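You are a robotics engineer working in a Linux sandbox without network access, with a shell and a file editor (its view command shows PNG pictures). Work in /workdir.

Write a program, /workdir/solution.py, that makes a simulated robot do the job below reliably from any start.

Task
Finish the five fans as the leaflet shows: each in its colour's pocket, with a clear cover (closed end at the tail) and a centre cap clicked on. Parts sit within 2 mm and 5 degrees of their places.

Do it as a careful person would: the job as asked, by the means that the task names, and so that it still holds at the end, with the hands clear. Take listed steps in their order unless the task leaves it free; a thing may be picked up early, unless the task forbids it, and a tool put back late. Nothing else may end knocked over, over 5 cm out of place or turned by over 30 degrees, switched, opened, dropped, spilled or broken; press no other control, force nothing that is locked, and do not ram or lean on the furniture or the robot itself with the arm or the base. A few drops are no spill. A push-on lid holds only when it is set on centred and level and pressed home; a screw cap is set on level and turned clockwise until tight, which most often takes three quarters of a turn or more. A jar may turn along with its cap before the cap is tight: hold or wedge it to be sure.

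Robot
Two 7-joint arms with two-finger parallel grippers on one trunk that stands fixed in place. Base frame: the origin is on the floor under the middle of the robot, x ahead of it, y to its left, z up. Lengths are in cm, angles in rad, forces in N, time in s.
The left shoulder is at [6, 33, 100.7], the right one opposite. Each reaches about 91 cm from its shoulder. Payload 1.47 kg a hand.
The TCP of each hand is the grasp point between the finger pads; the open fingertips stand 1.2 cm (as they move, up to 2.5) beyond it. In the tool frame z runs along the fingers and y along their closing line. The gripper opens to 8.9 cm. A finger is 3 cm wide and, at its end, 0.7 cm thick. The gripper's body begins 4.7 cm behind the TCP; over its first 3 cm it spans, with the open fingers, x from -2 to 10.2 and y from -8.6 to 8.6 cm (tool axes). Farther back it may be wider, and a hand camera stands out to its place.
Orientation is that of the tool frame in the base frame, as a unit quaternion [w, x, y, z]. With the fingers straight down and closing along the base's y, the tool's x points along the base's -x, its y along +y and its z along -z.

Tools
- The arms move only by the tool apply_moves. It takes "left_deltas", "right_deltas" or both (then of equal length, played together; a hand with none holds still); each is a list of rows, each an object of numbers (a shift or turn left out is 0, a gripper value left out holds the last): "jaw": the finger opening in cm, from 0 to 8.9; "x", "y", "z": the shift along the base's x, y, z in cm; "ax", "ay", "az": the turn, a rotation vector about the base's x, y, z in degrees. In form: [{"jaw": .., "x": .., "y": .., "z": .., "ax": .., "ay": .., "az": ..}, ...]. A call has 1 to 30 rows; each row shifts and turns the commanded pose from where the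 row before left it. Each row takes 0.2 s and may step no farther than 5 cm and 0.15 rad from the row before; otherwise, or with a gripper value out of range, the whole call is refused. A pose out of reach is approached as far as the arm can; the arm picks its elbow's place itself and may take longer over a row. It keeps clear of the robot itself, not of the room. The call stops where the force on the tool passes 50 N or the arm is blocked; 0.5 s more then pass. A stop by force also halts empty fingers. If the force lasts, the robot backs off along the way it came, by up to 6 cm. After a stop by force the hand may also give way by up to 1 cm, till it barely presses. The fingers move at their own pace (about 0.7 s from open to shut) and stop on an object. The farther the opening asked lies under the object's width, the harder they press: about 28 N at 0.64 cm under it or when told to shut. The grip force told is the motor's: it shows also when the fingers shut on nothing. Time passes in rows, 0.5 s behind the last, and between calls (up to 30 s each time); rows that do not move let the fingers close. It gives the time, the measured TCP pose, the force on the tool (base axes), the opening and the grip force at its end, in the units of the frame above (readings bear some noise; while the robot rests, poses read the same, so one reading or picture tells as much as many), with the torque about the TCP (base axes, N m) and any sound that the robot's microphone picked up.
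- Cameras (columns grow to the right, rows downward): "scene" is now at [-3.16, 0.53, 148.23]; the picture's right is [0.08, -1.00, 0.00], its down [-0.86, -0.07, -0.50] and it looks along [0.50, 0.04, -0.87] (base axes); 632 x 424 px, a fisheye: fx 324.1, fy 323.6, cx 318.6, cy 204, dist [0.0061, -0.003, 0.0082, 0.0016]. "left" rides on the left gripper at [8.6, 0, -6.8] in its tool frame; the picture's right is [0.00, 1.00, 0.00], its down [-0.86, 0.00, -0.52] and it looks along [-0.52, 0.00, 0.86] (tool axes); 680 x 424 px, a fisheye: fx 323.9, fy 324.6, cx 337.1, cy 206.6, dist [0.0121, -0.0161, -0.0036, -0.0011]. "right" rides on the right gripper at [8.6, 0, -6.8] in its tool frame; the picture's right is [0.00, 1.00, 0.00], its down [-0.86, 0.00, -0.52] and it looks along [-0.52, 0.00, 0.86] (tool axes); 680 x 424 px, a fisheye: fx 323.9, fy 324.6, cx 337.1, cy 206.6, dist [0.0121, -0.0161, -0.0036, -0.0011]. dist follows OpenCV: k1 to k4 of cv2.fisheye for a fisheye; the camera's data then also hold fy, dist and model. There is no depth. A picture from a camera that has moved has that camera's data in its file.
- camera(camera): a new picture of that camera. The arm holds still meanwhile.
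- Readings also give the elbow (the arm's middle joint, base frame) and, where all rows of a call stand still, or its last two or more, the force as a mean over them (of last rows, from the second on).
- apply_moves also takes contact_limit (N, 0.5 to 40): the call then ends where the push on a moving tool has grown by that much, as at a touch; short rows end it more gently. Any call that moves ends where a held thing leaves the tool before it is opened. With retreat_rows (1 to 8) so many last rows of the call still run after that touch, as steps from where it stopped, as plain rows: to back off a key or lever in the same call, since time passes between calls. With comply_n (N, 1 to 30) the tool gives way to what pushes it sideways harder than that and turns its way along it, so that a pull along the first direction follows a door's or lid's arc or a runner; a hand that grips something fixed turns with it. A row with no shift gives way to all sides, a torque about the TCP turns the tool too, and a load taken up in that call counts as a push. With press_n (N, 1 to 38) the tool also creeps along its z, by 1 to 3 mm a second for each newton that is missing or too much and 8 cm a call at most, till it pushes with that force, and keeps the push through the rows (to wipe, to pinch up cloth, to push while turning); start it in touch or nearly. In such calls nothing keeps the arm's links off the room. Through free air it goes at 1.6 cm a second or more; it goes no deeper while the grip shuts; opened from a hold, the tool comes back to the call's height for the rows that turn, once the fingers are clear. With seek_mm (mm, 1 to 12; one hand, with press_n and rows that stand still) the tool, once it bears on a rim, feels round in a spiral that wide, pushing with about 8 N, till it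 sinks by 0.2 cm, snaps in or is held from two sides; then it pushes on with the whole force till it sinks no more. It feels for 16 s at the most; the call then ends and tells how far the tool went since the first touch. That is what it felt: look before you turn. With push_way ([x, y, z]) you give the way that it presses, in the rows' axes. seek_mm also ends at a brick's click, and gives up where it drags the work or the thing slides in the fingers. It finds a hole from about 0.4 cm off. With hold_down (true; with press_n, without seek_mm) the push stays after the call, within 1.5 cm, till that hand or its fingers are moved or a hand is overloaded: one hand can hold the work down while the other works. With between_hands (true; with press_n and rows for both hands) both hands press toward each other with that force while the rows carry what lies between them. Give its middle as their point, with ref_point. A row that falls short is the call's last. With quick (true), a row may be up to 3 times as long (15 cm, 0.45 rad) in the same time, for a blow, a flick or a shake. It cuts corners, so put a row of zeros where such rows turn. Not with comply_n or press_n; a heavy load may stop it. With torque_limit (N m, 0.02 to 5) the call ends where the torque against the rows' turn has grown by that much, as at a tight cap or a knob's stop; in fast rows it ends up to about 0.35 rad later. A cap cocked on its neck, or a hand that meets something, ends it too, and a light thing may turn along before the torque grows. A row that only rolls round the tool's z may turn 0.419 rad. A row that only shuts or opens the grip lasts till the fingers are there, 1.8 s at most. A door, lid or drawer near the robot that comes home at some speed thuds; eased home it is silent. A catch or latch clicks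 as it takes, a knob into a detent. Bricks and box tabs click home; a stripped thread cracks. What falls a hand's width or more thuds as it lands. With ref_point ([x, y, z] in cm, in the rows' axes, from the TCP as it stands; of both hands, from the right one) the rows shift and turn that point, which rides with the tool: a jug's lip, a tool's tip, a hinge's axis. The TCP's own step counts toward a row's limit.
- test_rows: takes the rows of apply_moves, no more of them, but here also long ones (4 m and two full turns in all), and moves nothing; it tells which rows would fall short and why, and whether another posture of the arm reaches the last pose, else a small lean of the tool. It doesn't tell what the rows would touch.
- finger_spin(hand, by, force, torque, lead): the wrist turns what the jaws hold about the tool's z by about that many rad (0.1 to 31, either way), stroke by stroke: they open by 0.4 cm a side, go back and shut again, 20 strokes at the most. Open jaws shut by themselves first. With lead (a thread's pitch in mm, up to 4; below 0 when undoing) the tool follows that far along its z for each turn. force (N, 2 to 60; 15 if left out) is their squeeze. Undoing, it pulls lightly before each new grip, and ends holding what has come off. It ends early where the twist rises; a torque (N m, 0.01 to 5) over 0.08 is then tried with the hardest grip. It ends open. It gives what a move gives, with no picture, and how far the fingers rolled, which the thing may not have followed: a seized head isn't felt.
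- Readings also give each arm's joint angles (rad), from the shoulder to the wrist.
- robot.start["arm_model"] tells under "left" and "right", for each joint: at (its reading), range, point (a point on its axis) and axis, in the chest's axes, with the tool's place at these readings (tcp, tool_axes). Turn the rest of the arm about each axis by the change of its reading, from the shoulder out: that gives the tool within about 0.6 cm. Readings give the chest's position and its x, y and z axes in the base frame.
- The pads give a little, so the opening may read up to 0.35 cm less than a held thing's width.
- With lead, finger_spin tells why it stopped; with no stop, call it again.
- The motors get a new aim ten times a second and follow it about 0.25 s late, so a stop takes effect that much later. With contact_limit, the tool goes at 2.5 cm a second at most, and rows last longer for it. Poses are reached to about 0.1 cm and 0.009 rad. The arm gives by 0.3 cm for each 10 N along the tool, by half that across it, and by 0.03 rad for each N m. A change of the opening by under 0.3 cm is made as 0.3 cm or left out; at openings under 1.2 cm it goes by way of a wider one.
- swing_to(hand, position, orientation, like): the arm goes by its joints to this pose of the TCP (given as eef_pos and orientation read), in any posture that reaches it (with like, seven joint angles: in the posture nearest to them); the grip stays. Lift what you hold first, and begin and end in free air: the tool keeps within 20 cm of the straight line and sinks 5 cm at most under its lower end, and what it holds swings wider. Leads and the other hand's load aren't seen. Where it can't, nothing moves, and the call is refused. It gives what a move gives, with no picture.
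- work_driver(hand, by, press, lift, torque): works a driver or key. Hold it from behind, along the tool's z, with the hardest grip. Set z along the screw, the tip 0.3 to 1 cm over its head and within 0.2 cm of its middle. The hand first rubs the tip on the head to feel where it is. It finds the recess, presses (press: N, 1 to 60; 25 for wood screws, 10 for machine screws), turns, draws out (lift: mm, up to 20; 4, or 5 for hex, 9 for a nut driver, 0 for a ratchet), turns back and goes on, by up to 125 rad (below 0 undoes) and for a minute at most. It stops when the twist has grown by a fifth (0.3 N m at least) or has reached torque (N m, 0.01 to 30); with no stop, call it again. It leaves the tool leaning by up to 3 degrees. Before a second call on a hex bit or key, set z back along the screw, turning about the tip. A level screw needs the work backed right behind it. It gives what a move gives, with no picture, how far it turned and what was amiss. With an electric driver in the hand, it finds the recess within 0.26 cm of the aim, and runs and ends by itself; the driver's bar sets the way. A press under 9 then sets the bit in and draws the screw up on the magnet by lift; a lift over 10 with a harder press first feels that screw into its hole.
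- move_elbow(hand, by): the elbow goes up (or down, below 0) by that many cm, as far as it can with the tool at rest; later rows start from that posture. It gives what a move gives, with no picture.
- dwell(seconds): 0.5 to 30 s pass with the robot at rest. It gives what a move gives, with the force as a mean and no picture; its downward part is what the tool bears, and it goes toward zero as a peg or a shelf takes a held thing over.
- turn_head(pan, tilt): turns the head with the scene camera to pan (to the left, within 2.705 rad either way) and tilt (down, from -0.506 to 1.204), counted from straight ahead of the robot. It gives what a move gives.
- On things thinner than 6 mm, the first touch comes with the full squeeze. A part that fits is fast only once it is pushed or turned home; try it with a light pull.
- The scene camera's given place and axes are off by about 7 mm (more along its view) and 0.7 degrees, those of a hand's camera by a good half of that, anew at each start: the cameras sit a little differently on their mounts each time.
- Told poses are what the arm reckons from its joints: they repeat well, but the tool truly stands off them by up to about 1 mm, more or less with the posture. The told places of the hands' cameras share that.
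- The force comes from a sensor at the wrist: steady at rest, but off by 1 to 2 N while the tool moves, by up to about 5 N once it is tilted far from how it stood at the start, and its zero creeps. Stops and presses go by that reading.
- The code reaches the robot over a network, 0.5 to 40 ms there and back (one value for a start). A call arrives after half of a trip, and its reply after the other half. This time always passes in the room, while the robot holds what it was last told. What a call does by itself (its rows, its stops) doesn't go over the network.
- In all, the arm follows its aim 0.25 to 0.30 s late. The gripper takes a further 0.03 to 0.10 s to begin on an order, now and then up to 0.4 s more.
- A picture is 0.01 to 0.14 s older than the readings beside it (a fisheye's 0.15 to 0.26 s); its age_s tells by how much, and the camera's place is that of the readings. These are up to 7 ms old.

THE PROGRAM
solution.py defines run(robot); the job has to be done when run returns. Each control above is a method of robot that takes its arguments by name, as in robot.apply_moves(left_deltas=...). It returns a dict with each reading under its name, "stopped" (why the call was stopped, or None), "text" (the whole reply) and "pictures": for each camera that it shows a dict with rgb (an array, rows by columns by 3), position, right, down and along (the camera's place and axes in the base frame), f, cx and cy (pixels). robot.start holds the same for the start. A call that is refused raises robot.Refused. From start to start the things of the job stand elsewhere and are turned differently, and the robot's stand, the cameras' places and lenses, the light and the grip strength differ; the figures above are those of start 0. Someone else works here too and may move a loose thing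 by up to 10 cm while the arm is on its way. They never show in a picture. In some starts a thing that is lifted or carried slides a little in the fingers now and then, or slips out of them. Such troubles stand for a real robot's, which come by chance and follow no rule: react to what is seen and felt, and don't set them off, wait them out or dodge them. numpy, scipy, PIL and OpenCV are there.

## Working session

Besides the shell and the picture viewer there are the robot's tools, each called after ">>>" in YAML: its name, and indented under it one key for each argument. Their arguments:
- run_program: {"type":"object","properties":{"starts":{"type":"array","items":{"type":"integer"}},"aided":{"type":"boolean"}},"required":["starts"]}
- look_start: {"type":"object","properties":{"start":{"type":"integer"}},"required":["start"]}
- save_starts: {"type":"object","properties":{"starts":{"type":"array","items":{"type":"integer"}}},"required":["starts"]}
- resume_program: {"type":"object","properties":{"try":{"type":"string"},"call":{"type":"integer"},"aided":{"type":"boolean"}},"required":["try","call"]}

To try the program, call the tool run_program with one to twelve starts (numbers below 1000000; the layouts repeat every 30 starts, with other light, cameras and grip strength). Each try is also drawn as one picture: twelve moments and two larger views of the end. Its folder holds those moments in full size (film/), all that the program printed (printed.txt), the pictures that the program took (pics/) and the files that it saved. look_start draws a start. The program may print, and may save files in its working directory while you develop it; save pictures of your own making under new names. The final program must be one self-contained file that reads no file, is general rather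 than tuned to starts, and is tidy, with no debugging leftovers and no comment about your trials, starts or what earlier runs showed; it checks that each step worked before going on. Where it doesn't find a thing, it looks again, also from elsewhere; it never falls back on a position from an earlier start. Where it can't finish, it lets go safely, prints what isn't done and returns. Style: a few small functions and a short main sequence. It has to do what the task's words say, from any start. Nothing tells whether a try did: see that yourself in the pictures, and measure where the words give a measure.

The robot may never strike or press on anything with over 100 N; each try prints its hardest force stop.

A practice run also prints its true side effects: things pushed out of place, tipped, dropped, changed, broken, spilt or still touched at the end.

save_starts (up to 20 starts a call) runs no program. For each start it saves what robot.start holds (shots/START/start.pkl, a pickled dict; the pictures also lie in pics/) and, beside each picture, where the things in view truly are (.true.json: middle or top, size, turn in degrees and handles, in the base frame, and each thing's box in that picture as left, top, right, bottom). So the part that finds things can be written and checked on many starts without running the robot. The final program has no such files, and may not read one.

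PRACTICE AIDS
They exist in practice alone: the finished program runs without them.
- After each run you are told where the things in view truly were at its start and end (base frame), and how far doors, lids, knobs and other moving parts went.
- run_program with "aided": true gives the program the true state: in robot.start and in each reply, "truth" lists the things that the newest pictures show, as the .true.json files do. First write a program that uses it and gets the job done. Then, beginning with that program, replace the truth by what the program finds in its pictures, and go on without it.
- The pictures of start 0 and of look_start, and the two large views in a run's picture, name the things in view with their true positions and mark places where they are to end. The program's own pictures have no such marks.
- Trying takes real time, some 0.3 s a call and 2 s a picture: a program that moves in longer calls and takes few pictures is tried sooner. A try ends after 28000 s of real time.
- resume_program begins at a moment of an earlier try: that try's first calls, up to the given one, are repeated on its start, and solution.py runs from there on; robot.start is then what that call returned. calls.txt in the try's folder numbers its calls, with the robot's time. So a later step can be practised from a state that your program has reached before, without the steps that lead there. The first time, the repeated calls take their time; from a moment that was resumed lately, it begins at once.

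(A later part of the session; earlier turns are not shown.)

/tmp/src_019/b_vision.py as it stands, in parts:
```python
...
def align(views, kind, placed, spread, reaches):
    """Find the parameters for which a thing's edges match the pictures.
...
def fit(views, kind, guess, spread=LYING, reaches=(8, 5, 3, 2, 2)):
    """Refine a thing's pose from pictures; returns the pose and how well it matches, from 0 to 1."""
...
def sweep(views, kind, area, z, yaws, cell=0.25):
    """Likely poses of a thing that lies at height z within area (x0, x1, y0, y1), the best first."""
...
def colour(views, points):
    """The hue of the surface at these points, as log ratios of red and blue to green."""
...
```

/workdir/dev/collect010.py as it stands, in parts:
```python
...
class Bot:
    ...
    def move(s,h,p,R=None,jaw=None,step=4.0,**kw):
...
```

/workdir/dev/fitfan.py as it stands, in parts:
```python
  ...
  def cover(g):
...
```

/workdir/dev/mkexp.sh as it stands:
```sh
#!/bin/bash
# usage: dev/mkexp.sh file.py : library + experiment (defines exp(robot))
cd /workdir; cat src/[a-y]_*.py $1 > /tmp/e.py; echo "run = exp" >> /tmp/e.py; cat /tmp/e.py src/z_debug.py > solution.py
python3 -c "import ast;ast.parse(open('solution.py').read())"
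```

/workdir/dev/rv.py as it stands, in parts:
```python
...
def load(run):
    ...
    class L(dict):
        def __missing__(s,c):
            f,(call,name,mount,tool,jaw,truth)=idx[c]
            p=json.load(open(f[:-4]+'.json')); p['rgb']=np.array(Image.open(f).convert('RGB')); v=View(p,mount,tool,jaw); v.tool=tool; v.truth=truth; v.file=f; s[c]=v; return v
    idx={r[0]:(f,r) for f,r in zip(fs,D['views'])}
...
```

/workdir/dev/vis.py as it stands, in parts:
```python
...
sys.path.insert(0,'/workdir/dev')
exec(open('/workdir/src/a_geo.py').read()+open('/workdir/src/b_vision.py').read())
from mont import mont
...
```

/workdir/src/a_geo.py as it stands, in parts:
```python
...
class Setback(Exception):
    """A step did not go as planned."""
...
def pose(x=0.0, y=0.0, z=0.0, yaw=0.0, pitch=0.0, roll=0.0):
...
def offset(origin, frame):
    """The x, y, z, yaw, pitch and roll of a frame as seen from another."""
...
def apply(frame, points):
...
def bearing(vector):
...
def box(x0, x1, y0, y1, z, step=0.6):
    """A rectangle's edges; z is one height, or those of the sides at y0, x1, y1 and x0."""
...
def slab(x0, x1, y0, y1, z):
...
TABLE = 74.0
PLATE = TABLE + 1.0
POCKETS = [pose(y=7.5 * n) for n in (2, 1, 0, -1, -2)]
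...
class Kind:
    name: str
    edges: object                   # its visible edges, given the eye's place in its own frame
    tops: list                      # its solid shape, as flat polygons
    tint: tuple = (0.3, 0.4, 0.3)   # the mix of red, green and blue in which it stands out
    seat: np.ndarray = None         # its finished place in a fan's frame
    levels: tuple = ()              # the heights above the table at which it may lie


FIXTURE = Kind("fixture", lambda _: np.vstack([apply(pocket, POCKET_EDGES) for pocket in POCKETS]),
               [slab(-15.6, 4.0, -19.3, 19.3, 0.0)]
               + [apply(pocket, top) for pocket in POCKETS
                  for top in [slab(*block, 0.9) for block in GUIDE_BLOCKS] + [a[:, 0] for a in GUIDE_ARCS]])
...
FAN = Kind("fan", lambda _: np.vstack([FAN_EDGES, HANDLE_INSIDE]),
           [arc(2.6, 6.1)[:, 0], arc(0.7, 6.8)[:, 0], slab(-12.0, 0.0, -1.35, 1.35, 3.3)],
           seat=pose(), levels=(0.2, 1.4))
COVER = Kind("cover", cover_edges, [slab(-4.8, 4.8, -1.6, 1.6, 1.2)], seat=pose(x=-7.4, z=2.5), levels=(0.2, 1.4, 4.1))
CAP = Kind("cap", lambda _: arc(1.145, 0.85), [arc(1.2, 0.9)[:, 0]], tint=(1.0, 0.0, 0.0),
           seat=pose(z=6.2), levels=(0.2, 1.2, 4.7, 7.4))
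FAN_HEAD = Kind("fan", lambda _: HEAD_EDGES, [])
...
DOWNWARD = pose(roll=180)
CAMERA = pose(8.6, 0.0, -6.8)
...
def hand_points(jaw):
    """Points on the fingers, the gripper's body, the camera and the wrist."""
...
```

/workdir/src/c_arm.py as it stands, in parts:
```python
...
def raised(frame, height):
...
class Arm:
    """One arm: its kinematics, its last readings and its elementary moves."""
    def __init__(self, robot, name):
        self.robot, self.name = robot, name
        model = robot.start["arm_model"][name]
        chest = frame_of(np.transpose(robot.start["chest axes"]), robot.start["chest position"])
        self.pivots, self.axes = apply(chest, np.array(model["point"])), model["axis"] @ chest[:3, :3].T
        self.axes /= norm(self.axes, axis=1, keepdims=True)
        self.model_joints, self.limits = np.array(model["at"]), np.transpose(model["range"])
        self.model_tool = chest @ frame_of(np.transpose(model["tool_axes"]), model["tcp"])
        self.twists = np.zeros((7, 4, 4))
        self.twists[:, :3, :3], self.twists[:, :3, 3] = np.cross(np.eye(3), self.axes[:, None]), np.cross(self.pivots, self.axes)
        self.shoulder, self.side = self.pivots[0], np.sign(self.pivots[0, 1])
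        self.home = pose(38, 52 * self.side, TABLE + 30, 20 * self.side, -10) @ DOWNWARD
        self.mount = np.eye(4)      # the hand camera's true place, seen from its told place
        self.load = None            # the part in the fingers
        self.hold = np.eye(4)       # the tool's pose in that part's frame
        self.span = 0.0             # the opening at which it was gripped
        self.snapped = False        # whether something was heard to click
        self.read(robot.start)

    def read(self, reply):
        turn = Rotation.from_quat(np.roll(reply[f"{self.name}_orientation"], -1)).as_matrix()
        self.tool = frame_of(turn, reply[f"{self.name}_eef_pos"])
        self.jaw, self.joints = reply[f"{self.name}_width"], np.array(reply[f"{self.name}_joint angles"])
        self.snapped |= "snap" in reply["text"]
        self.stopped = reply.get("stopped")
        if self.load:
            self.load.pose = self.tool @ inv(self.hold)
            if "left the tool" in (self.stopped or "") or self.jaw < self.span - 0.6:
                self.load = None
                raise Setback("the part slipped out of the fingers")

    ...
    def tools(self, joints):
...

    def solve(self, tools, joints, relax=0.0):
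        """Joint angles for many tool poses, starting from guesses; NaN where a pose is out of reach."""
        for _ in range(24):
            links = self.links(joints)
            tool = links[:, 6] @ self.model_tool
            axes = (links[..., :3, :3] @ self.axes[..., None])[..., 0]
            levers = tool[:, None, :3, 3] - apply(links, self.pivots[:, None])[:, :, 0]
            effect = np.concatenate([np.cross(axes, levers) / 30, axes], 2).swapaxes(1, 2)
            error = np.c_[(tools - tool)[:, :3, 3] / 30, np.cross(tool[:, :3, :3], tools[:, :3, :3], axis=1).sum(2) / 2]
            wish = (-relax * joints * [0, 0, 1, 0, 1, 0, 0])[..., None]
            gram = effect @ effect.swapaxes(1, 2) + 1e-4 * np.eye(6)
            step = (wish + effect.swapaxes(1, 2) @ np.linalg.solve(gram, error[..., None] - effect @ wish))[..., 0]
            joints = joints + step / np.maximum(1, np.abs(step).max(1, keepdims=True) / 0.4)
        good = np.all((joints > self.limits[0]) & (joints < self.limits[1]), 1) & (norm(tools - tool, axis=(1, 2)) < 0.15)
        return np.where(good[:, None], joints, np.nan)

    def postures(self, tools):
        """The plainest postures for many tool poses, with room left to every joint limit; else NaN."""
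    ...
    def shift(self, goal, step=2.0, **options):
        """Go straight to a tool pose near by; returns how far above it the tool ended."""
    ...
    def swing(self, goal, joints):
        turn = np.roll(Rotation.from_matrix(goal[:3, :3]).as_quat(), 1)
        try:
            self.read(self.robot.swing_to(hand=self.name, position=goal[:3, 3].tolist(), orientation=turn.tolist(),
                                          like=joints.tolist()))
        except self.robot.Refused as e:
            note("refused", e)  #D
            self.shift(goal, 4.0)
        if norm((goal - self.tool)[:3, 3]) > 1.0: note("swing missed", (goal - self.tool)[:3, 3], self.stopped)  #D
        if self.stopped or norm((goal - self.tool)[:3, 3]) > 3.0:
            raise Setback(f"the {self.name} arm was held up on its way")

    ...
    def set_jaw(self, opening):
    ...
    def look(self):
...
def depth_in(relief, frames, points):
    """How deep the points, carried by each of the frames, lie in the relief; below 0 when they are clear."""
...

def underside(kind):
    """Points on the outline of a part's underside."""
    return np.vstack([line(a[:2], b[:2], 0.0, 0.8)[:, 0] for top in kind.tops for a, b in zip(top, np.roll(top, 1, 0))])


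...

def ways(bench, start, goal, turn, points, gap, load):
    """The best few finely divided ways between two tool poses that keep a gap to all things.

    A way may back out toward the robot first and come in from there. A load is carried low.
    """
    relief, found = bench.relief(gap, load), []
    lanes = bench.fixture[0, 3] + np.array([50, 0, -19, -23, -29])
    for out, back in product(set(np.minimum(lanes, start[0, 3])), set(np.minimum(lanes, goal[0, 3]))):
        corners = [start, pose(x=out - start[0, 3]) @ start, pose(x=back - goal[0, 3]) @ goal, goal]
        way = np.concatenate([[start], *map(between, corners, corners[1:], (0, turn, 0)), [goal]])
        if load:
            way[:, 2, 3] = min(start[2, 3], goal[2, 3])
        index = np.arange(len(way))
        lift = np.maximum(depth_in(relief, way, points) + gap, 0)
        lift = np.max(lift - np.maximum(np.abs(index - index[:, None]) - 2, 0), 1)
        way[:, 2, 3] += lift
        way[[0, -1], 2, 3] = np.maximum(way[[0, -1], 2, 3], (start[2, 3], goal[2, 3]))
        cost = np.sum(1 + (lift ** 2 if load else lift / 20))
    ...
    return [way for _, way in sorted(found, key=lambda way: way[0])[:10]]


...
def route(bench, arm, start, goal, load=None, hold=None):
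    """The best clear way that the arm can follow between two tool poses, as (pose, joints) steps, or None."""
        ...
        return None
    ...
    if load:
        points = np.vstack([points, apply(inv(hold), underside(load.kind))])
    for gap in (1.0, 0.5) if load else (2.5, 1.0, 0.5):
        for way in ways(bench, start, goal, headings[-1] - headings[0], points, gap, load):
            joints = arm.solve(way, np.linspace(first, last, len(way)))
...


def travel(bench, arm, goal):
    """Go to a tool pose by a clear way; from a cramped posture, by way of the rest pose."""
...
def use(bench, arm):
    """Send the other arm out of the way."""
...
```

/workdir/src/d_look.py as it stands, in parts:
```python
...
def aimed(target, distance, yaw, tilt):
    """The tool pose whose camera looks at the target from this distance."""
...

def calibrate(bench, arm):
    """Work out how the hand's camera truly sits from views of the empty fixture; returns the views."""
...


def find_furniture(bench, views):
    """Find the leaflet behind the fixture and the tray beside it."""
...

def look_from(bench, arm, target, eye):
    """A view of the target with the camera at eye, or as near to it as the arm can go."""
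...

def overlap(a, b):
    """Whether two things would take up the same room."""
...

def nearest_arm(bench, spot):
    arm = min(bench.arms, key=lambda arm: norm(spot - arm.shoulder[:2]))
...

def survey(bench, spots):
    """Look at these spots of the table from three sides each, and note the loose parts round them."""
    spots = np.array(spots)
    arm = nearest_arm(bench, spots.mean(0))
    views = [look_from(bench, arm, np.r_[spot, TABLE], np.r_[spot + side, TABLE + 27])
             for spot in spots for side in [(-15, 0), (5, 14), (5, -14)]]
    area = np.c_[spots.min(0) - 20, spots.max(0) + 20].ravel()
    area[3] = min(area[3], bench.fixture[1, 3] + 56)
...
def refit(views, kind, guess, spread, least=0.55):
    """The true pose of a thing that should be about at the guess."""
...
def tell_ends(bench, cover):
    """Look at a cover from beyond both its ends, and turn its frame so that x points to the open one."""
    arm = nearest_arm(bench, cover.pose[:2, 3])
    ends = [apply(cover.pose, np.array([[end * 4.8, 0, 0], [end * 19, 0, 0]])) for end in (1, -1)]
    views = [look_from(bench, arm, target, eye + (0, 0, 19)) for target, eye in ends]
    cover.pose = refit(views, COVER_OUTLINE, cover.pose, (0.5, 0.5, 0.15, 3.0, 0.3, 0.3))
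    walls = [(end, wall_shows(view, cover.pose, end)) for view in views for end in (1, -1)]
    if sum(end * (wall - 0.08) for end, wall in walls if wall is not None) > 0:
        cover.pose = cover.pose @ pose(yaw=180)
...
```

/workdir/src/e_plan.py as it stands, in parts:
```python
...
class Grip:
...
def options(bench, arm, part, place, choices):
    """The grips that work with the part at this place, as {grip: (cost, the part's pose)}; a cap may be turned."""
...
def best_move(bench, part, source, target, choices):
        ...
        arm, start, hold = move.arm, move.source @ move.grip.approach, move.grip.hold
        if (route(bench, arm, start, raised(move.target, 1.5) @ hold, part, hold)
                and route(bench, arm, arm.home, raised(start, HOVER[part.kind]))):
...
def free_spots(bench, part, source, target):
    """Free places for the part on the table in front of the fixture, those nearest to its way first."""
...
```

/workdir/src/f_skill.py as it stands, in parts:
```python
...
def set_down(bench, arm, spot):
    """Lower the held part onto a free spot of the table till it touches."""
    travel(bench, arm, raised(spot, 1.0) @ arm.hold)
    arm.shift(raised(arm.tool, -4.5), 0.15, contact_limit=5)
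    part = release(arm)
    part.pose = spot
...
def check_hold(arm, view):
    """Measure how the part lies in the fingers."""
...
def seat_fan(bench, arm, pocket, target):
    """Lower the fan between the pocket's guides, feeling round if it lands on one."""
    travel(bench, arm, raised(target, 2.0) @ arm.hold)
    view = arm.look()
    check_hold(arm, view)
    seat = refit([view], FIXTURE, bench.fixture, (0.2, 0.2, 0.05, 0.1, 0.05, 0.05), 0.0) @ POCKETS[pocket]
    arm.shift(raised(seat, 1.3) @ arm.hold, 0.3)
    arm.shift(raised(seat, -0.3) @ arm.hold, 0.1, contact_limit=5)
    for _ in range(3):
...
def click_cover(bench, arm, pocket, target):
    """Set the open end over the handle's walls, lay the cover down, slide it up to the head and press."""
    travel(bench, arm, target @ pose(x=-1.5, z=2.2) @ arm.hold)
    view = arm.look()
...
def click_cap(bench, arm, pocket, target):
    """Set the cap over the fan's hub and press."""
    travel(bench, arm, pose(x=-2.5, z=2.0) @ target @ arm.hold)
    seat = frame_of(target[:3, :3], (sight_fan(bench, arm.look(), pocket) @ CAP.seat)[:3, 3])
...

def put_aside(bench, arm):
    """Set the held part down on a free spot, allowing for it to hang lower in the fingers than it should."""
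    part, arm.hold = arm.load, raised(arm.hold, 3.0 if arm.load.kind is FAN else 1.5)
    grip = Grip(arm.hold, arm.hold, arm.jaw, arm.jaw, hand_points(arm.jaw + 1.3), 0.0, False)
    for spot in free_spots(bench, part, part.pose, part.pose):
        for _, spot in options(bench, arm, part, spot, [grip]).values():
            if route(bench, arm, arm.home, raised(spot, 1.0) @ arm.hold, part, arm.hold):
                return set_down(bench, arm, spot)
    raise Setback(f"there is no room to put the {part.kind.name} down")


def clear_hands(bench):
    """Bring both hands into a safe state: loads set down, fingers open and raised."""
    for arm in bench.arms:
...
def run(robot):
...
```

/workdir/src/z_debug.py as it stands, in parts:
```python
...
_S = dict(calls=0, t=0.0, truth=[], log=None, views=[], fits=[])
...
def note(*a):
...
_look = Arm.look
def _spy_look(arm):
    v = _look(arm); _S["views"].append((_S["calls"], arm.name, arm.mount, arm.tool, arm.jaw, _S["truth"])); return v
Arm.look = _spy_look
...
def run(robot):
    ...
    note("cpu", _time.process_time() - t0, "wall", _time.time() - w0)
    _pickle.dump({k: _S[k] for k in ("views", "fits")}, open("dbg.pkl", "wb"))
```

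```bash
cd /workdir && cat > dev/t8.py <<'EOF'
exec(open('dev/rv.py').read())
from scipy.optimize import least_squares
class R: pass
r=R(); r.start=pickle.load(open('shots/7/start.pkl','rb'))
def go(run,name,Fx,Fy):
    V,F=load(run); D=pickle.load(open(f'runs/{run}/dbg.pkl','rb'))['views']
    arm=Arm(r,name); cs=[d[0] for d in D if d[1]==name]; vs=[V[c] for c in cs[:6]]; ts=[V[c] for c in cs[6:12]]
    for v in vs+ts: v.q=arm.postures(v.tool[None])[0]; v.f0=v.focal.copy(); v.l0=list(v.lens); v.c0=v.centre.copy()
    print(np.array([v.q for v in vs+ts[:6:2]]))
    guess=pose(Fx,Fy,75)
    def frames(vs,p,mode):
        q=np.array([v.q for v in vs]); told=np.array([v.told for v in vs])
        if mode=='lens':
            for v in vs: v.focal=v.f0*(1+p[12]/100)*[1,1+p[13]/100]; v.lens=list(np.array(v.l0)+[0,0,0,p[14]/100,0]); v.centre=v.c0+p[15:17]*10
            return told@pose(*p[:6])
        C=arm.tools(q+np.radians(p[12:]))@inv(arm.tools(q))
        if mode=='tcp':
            for c,v in zip(C,vs): c[:3,3]=v.tool[:3,3]-c[:3,:3]@v.tool[:3,3]
        return C@told@pose(*p[:6])
    for mode,s in (('joint',[.02,.05,.05,.05,.15,.15,1e-4]),('tcp',[1e-4,1e-4,1e-4,1e-4,.3,.3,1e-4]),('lens',[.7,.2,.7,.3,.3])):
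        ch,m=align(vs, FIXTURE, lambda p: inv(frames(vs,p,mode)) @ guess @ pose(*p[6:12]),[0.5] * 6 + [1, 1, 0.02, 2, 0.02, 0.02]+list(s), (14, 10, 6, 4, 3, 2, 1.5, 1.5))
        for v,f in zip(ts,frames(ts,ch,mode)): v.frame=f
        seen={}
        for v in ts:
            for k,T,t in map(_tpose,v.truth):
                if k is (FAN if name=='left' else COVER): seen[tuple(t['centre'])]=(k,T)
        res=[(fit(ts,k,T),T) for k,T in seen.values()]
        print(mode,'%.2f'%m,ch[:6],ch[6:12][[0,1,3]],ch[12:],np.array([x[0][1] for x in res]),'err',np.array([(x[0]-T)[:3,3] for x,T in res]).mean(0))
go('021_start37','left',68.3,2)
EOF
timeout 500 python3 dev/t8.py
```

```text
[[ 0.42  0.17 -0.02  2.1  -0.06  0.43  0.1 ]
 [ 0.26  0.45  0.04  1.68  0.07  0.97 -0.97]
 [ 0.4   0.55  0.01  1.53  0.01  0.98 -0.13]
 [ 0.38  0.06  0.13  2.39  0.26 -0.01 -0.27]
 [ 0.52  0.52 -0.06  1.53 -0.09  0.95  0.69]
 [ 0.56  0.34 -0.17  1.89 -0.36  0.79  1.35]
 [-0.22 -0.54  0.    2.88 -0.    0.37  0.  ]
 [ 0.17 -0.27 -0.    2.47  0.    0.8  -0.  ]
 [-0.24  0.78 -0.    1.11 -0.    0.99  0.  ]]
joint 0.95 [-0.02  0.23  0.17  0.26  0.04  0.11] [-0.14 -0.24 -0.18] [-0.    0.04  0.01  0.06  0.47  0.07 -0.  ] [0.94 0.93 0.96 0.96 0.91] err [-0.02 -0.31 -0.01]
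tcp 0.89 [ 0.13  0.12  0.23  0.52 -0.38 -0.06] [-0.07 -0.24 -0.28] [-0.    0.   -0.    0.    0.82  0.19 -0.  ] [0.88 0.9  0.74 0.88 0.86] err [ 0.05 -0.3   0.  ]
lens 0.79 [ 0.1   0.05 -0.02  0.14  0.13  0.15] [ 0.05 -0.11 -0.36] [ 1.19  0.21 -1.49  0.21 -0.18] [0.51 0.63 0.62 0.53 0.47] err [ 0.06 -0.08  0.03]
```

```bash
cd /workdir && cat > /tmp/x.py <<'EOF'
def exp(robot):
    r=robot.dwell(seconds=0.5); print(r["left_eef_pos"], r["left_force"], r["left_width"], r["left_joint angles"])
    for cam in ("left","scene"):
        p=robot.camera(camera=cam)
        print([(t["centre"],t["yaw"],t["tilt"]) for t in p["truth"] if "unfinished" in t["name"]])
EOF
dev/mkexp.sh /tmp/x.py
```

```text
(no output)
```

>>> resume_program:
  try: "021_start31"
  call: 119
  aided: true

```text
start 31: the program ran to its end; ended at 157 s after 3 calls; force stops 0; side effects: cv fan green is still touched; picture: runs/022_start31/film.png
truly, at the start (base frame, cm): unfinished fan middle [84.7, 42.5, 77.4], turned -7.0 degrees; unfinished fan middle [52.9, 36.9, 77.4], turned -99.0 degrees; unfinished fan middle [71.2, 40.6, 77.4], turned -101.0 degrees; unfinished fan middle [56.2, 50.1, 77.4], turned -96.0 degrees; unfinished fan middle [71.6, 58.8, 77.4], turned -89.0 degrees; handle cover middle [35.5, -11.3, 74.6], turned -138.0 degrees; centre cap middle [39.8, -23.3, 74.4], turned -34.0 degrees; handle cover middle [62.7, -19.3, 75.0], turned 0.0 degrees; centre cap middle [52.8, -35.9, 74.4], turned -135.0 degrees; handle cover middle [68.7, -19.1, 75.0], turned 3.0 degrees; centre cap middle [69.2, -31.6, 74.4], turned 20.0 degrees; handle cover middle [74.6, -18.9, 75.0], turned -2.0 degrees; centre cap middle [75.0, -26.9, 74.8], turned -88.0 degrees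; handle cover middle [80.6, -18.7, 75.0], turned 4.0 degrees; centre cap middle [80.9, -26.7, 74.8], turned -88.0 degrees
truly, at the end (base frame, cm): unfinished fan middle [84.7, 42.5, 77.4], turned -7.0 degrees; unfinished fan middle [58.7, 19.5, 78.4], turned -90.0 degrees; unfinished fan middle [44.6, 4.3, 80.4], turned -91.0 degrees; handle cover middle [35.5, -11.3, 74.6], turned -138.0 degrees; centre cap middle [39.8, -23.3, 74.4], turned -34.0 degrees; handle cover middle [62.7, -19.3, 75.0], turned 0.0 degrees; centre cap middle [52.8, -35.9, 74.4], turned -135.0 degrees; handle cover middle [68.7, -19.1, 75.0], turned 3.0 degrees; centre cap middle [69.2, -31.6, 74.4], turned 20.0 degrees; handle cover middle [74.6, -18.9, 75.0], turned -2.0 degrees; centre cap middle [75.0, -26.9, 74.8], turned -88.0 degrees; handle cover middle [80.6, -18.7, 75.0], turned 4.0 degrees; centre cap middle [80.9, -26.7, 74.8], turned -88.0 degrees; flat parts tray middle [68.7, -21.2, 74.4], turned -88.0 degrees; fan finishing leaflet middle [86.0, 11.3, 87.3], turned -89.0 degrees
[44.7, 4.17, 80.7] [-25.7, 0.0, 8.2] 2.68 [0.679, 0.237, -0.019, 2.293, -0.173, 0.503, 0.792]
[([58.7, 19.5, 78.4], -90.0, 0), ([71.2, 40.6, 77.4], -101.0, 0), ([44.6, 4.3, 80.4], -91.0, 17), ([71.6, 58.8, 77.4], -89.0, 0)]
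[([84.7, 42.5, 77.4], -7.0, 0), ([58.7, 19.5, 78.4], -90.0, 0), ([44.6, 4.3, 80.4], -91.0, 17)]
```

```bash
cd /workdir && python3 - <<'EOF'
def sub(path, old, new, count=1):
    s=open(path).read(); assert s.count(old)>=1,(path,old); open(path,'w').write(s.replace(old,new,count))
# sag
sub('src/a_geo.py','''    levels: tuple = ()              # the heights above the table at which it may lie
''','''    levels: tuple = ()              # the heights above the table at which it may lie
    sag: float = 0.0                # how much lower it may come to hang if it slides in the fingers
''')
sub('src/a_geo.py','seat=pose(), levels=(0.2, 1.4))','seat=pose(), levels=(0.2, 1.4), sag=3.0)')
sub('src/a_geo.py','''COVER = Kind("cover", cover_edges, [slab(-4.8, 4.8, -1.6, 1.6, 1.2)], seat=pose(x=-7.4, z=2.5), levels=(0.2, 1.4, 4.1))''',
'''COVER = Kind("cover", cover_edges, [slab(-4.8, 4.8, -1.6, 1.6, 1.2)],
             seat=pose(x=-7.4, z=2.5), levels=(0.2, 1.4, 4.1), sag=1.0)''')
sub('src/a_geo.py','levels=(0.2, 1.2, 4.7, 7.4))','levels=(0.2, 1.2, 4.7, 7.4), sag=0.3)')
sub('src/c_arm.py','''apply(inv(hold), underside(load.kind))])''','''apply(inv(hold), underside(load.kind) - (0, 0, load.kind.sag))])''')
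sub('src/c_arm.py','''        self.stopped = reply.get("stopped")
''','''        self.stopped, self.force = reply.get("stopped"), norm(reply[f"{self.name}_force"])
''')
sub('src/c_arm.py','''        if norm((goal - self.tool)[:3, 3]) > 1.0: note("swing missed", (goal - self.tool)[:3, 3], self.stopped)  #D
        if self.stopped or norm((goal - self.tool)[:3, 3]) > 3.0:
''','''        if norm((goal - self.tool)[:3, 3]) > 1.0 or self.force > 7: note("swing missed", (goal - self.tool)[:3, 3], self.force, self.stopped)  #D
        if self.stopped or self.force > 12 or norm((goal - self.tool)[:3, 3]) > 3.0:
''')
sub('src/c_arm.py','''        self.mount = np.eye(4)      # the hand camera's true place, seen from its told place
''','''        self.mount = np.eye(4)      # the hand camera's true place, seen from its told place
        self.zeros = np.zeros(7)    # how far the joints truly stand off their readings
''')
sub('src/c_arm.py','''    def solve(self, tools, joints, relax=0.0):''','''    def misreckoning(self, joints):
        """The small moves from where the hand is told to be to where it truly is."""
        return self.tools(joints + self.zeros) @ inv(self.tools(joints))

    def solve(self, tools, joints, relax=0.0):''')
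sub('src/c_arm.py','''def ways(bench, start, goal, turn, points, gap, load):
    """The best few finely divided ways between two tool poses that keep a gap to all things.

    A way may back out toward the robot first and come in from there. A load is carried low.
    """''','''def ways(bench, start, goal, turn, points, gap, load, low):
    """The best few finely divided ways between two tool poses that keep a gap to all things.

    A way may back out toward the robot first and come in from there. A low one keeps to the lower end's height.
    """''')
sub('src/c_arm.py','''        if load:
            way[:, 2, 3] = min''','''        if low:
            way[:, 2, 3] = min''')
sub('src/c_arm.py','''    for gap in (1.0, 0.5) if load else (2.5, 1.0, 0.5):
        for way in ways(bench, start, goal, headings[-1] - headings[0], points, gap, load):''','''    for gap, low in [(1.0, True), (0.5, True), (1.0, False)] if load else [(2.5, False), (1.0, False), (0.5, False)]:
        for way in ways(bench, start, goal, headings[-1] - headings[0], points, gap, load, low):''')
sub('src/c_arm.py','''def underside(kind):''','''def above(place, kind):
    """Where a carried part stops over its place, clear of it even if it sags."""
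    return raised(place, 1.9 + kind.sag)


def underside(kind):''')
sub('src/e_plan.py','route(bench, arm, start, raised(move.target, 1.5) @ hold, part, hold)','route(bench, arm, start, above(move.target, part.kind) @ hold, part, hold)')
# skills
sub('src/f_skill.py','''    travel(bench, arm, raised(spot, 1.0) @ arm.hold)
    arm.shift(raised(arm.tool, -4.5), 0.15, contact_limit=5)
''','''    travel(bench, arm, above(spot, arm.load.kind) @ arm.hold)
    arm.shift(raised(spot, -0.5) @ arm.hold, 0.15, contact_limit=5)
''')
sub('src/f_skill.py','''    travel(bench, arm, raised(target, 2.0) @ arm.hold)
    view = arm.look()
    check_hold(arm, view)
    seat = refit([view], FIXTURE, bench.fixture, (0.2, 0.2, 0.05, 0.1, 0.05, 0.05), 0.0) @ POCKETS[pocket]
    arm.shift(raised(seat, 1.3) @ arm.hold, 0.3)
''','''    travel(bench, arm, above(target, FAN) @ arm.hold)
    view = arm.look()
    check_hold(arm, view)
    seat = refit([view], FIXTURE, bench.fixture, (0.2, 0.2, 0.05, 0.1, 0.05, 0.05), 0.0) @ POCKETS[pocket]
    arm.shift(raised(seat, 1.3) @ arm.hold, 0.3, contact_limit=5)
''')
sub('src/f_skill.py','''    travel(bench, arm, target @ pose(x=-1.5, z=2.2) @ arm.hold)''','''    travel(bench, arm, above(target, COVER) @ pose(x=-1.5) @ arm.hold)''')
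sub('src/f_skill.py','''    travel(bench, arm, pose(x=-2.5, z=2.0) @ target @ arm.hold)''','''    travel(bench, arm, pose(x=-2.5) @ above(target, CAP) @ arm.hold)''')
s=open('src/f_skill.py').read()
a=s.index('def put_aside'); b=s.index('def clear_hands')
s=s[:a]+'''def put_aside(bench, arm):
    """Set the held part down on the nearest free spot."""
    part, lifted = arm.load, raised(arm.hold, 0.5)
    grip = Grip(lifted, lifted, arm.jaw, arm.jaw, hand_points(arm.jaw + 1.3), 0.0, False)
    for start in arm.tool, arm.home:
        for spot in free_spots(bench, part, part.pose, part.pose)[:60]:
            for _, spot in options(bench, arm, part, spot, [grip]).values():
                if route(bench, arm, start, above(spot, part.kind) @ arm.hold, part, arm.hold):
                    return set_down(bench, arm, spot)
    raise Setback(f"there is no room to put the {part.kind.name} down")


'''+s[b:]
open('src/f_skill.py','w').write(s)
# calibration and looking
s=open('src/d_look.py').read()
a=s.index('def calibrate'); b=s.index('def find_furniture')
s=s[:a]+'''def likely_zeros(arm, joints):
    """A basis for the errors of the joints' zeros, of such a size that the tool stands off by under a millimetre."""
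    effect = np.array([(arm.tools(joints + step) - arm.tools(joints))[:, :3, 3].ravel() for step in 0.004 * np.eye(7)])
    return 0.004 * np.linalg.cholesky(inv(effect @ effect.T / len(joints) / 0.02 ** 2 + np.eye(7)))


def calibrate(bench, arm):
    """Work out the errors of the hand camera's place and of the joints from views of the empty fixture."""
    use(bench, arm)
    views, joints = [], []
    for y, distance, yaw, tilt in [(6, 28, -20, 25), (14, 24, -70, 5), (6, 24, -30, 5),
                                   (0, 30, -30, 40), (2, 26, 10, 10), (12, 24, 40, 20)]:
        tool = aimed(apply(bench.fixture, np.array([[-7, y * arm.side, 0]]))[0], distance, yaw * arm.side, tilt)
        if route(bench, arm, arm.tool, tool):
            travel(bench, arm, tool)
            views.append(arm.look())
            joints.append(arm.joints)
    if len(views) < 3:
        raise Setback(f"the {arm.name} camera cannot be brought over the fixture")
    area = np.repeat(bench.fixture[:2, 3], 2) + [-4, 4, -4, 4]
    guess = sweep(views[:1], FIXTURE, area, PLATE, bearing(bench.fixture[:, 0]) + np.arange(-3, 4), 0.4)[0]
    told, basis = np.array([view.told for view in views]), likely_zeros(arm, np.array(joints))

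    def adopt(parameters):
        arm.mount, arm.zeros = pose(*parameters[:6]), basis @ parameters[12:]
        bench.fixture = bench.furniture[0].pose = guess @ pose(*parameters[6:12])
        for view, frame in zip(views, arm.misreckoning(np.array(joints)) @ told @ arm.mount):
            view.frame = frame
        return [inv(view.frame) @ bench.fixture for view in views]

    best, match = align(views, FIXTURE, adopt, [0.5] * 6 + [1, 1, 0.02, 2, 0.02, 0.02] + [1] * 7, (14, 10, 6, 4, 3, 2, 1.5, 1.5))
    adopt(best)
    note("calibrated", len(views), best[:6], offset(np.eye(4), bench.fixture)[:4], np.degrees(arm.zeros), match)  #D
    if match < 0.6:
        raise Setback(f"the {arm.name} camera could not be calibrated")
    border = box(-15.05, -13.45, -2.55, 2.55, 0.0)[:, 0]
    bench.labels[arm] = [colour(views, apply(bench.fixture @ pocket, border)) for pocket in POCKETS]
    return views


'''+s[b:]
a=s.index('def look_from'); b=s.index('def overlap')
s=s[:a]+'''def lookout(bench, arm, target, eye):
    """A clear tool pose with the camera at eye, or farther back or nearer to the arm if need be; else None."""
    relief = bench.relief(3.0)
    for share, scale in product(np.linspace(0, 1, 6), (1.0, 1.2, 1.45)):
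        place = target + scale * (eye - target)
        outward = (place - arm.shoulder) * (1, 1, 0)
        place += share * outward * (50 / norm(outward) - 1)
        tilt = 23 + np.degrees(np.arctan2((target - place) @ outward / norm(outward), (place - target)[2]))
        tool = pose(*place, bearing(outward), -np.clip(tilt, -5, 50)) @ DOWNWARD @ inv(CAMERA)
        if depth_in(relief, tool, hand_points(8.9)) < -3 and route(bench, arm, arm.home, tool):
            return tool
    return None


def look_round(bench, sights):
    """Take a view for each (target, eye) with the nearer arm; returns that arm and the views."""
    arm = min(bench.arms, key=lambda arm: norm(np.mean(sights, (0, 1)) - arm.shoulder))
    use(bench, arm)
    views = []
    for target, eye in sights:
        tool = lookout(bench, arm, target, eye)
        if tool is not None:
            travel(bench, arm, tool)
            if arm.jaw < 8:
                arm.set_jaw(8.9)
            views.append(arm.look())
            views[-1].frame = arm.misreckoning(arm.joints[None])[0] @ views[-1].frame
    if not views:
        raise Setback("there is no place to look from")
    return arm, views


'''+s[b:]
a=s.index('def nearest_arm'); b=s.index('def survey(')
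s=s[:a]+s[b:]
s=s.replace('''    arm = nearest_arm(bench, spots.mean(0))
    views = [look_from(bench, arm, np.r_[spot, TABLE], np.r_[spot + side, TABLE + 27])
             for spot in spots for side in [(-15, 0), (5, 14), (5, -14)]]
''','''    arm, views = look_round(bench, [(np.r_[spot, TABLE], np.r_[spot + side, TABLE + 27])
                                    for spot in spots for side in [(-15, 0), (5, 14), (5, -14)]])
''')
s=s.replace('''    arm = nearest_arm(bench, cover.pose[:2, 3])
    ends = [apply(cover.pose, np.array([[end * 4.8, 0, 0], [end * 19, 0, 0]])) for end in (1, -1)]
    views = [look_from(bench, arm, target, eye + (0, 0, 19)) for target, eye in ends]
''','''    _, views = look_round(bench, [apply(cover.pose, np.array([[end * 4.8, 0, 0], [end * 19, 0, 19]])) for end in (1, -1)])
''').replace('(wall - 0.08)','(wall - 0.12)')
open('src/d_look.py','w').write(s)
sub('src/z_debug.py','''    v = _look(arm); _S["views"].append((_S["calls"], arm.name, arm.mount, arm.tool, arm.jaw, _S["truth"])); return v''','''    v = _look(arm); _S["views"].append((_S["calls"], arm.name, arm.mount, arm.tool, arm.jaw, _S["truth"])); _S.setdefault("fix", {})[_S["calls"]] = arm.misreckoning(arm.joints[None])[0]; return v''')
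sub('src/z_debug.py','for k in ("views", "fits")}','for k in ("views", "fits", "fix")}')
s=open('dev/rv.py').read().replace("v.file=f;","v.file=f; v.fix=D.get('fix',{}).get(c,np.eye(4));"); open('dev/rv.py','w').write(s)
EOF
./build.sh
cat > dev/t8.py <<'EOF'
exec(open('dev/rv.py').read())
class R: pass
r=R(); r.start=pickle.load(open('shots/7/start.pkl','rb'))
def go(run,Fx,Fy):
  V,F=load(run); D=pickle.load(open(f'runs/{run}/dbg.pkl','rb'))['views']
  for name in('left','right'):
    arm=Arm(r,name); cs=[d[0] for d in D if d[1]==name]; vs=[V[c] for c in cs[:6]]; ts=[V[c] for c in cs[6:12]]
    for v in vs+ts: v.q=arm.postures(v.tool[None])[0]
    guess=pose(Fx,Fy,75); B=likely_zeros(arm,np.array([v.q for v in vs]))
    def frames(vs,p):
        arm.zeros=B@p[12:]; return arm.misreckoning(np.array([v.q for v in vs]))@np.array([v.told for v in vs])@pose(*p[:6])
    ch,m=align(vs, FIXTURE, lambda p: inv(frames(vs,p)) @ guess @ pose(*p[6:12]),[0.5] * 6 + [1, 1, 0.02, 2, 0.02, 0.02]+[1]*7, (14, 10, 6, 4, 3, 2, 1.5, 1.5))
    for v,f in zip(ts,frames(ts,ch)): v.frame=f
    seen={}
    for v in ts:
        for k,T,t in map(_tpose,v.truth):
            if k is (FAN if name=='left' else COVER): seen[tuple(t['centre'])]=(k,T)
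    res=[(fit(ts,k,T),T) for k,T in seen.values()]
    print(run[4:],name,'%.2f'%m,ch[6:12][[0,1,3]],np.degrees(arm.zeros),np.array([x[0][1] for x in res]),'err',np.array([(x[0]-T)[:3,3] for x,T in res]).mean(0))
go('021_start37',68.3,2); go('021_start31',63.3,12);go('021_start41',68.3,2);go('021_start56',63.3,-8); go('019_start13',63.3,-3)
EOF
timeout 400 python3 dev/t8.py
```

```text
1183 solution.py
start37 left 0.95 [-0.   -0.21 -0.08] [-0.24 -0.    0.18  0.03  0.44  0.02 -0.04] [0.83 0.89 0.89 0.96 0.91] err [ 0.1  -0.19 -0.01]
start37 right 0.96 [ 0.03  0.01 -0.03] [-0.03  0.01  0.04 -0.03  0.02  0.07  0.01] [0.96 0.99 0.99 0.91 0.99] err [0.02 0.02 0.02]
start31 left 0.96 [ 0.02 -0.13  0.07] [ 0.15  0.02 -0.16  0.07  0.   -0.11 -0.02] [0.91 0.88 0.91 0.92 0.96] err [ 0.09 -0.13 -0.02]
start31 right 0.95 [-0.03  0.01 -0.13] [ 0.01  0.01 -0.01 -0.02  0.03  0.02  0.05] [1.   0.91 1.   0.96 0.9 ] err [-0.03  0.08 -0.02]
start41 left 0.94 [0.05 0.03 0.14] [ 0.   -0.02 -0.01  0.07  0.06 -0.08 -0.09] [0.91 0.89 0.85 0.95 0.9 ] err [ 0.04  0.05 -0.03]
start41 right 0.96 [-0.07 -0.04  0.03] [ 0.02  0.01 -0.02 -0.03  0.02  0.03  0.01] [0.96 0.98 0.96 1.   0.99] err [-0.08  0.05  0.02]
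start56 left 0.95 [-0.01 -0.02  0.1 ] [-0.05 -0.02  0.06  0.06 -0.05 -0.05  0.06] [0.92 0.89 0.92 0.93 0.94] err [-0.02 -0.01 -0.01]
start56 right 0.96 [-0.03 -0.04 -0.04] [-0.02 -0.03  0.02  0.01  0.01  0.02 -0.01] [1.   0.98 0.99 0.88 0.99] err [-0.01 -0.   -0.02]
start13 left 0.96 [ 0.02 -0.03  0.01] [-0.06 -0.02  0.05  0.07  0.03 -0.07 -0.01] [0.89 0.97 0.97 0.97 0.86] err [ 0.01  0.01 -0.01]
start13 right 0.94 [-0.05  0.05 -0.04] [-0.01 -0.    0.01 -0.01  0.02  0.03  0.03] [0.99 1.   1.   0.9  1.  ] err [-0.05  0.11  0.01]
```

```bash
cd /workdir && (timeout 550 python3 dev/plantest.py $(seq 0 14) > /tmp/p1.txt 2>&1 & timeout 550 python3 dev/plantest.py $(seq 15 29) > /tmp/p2.txt 2>&1; wait; cat /tmp/p1.txt /tmp/p2.txt | grep -c "|"; cat /tmp/p1.txt /tmp/p2.txt | grep "FAIL\|NOROUTE\|Error\|line" | cut -c1-250)
```

```text
30
```

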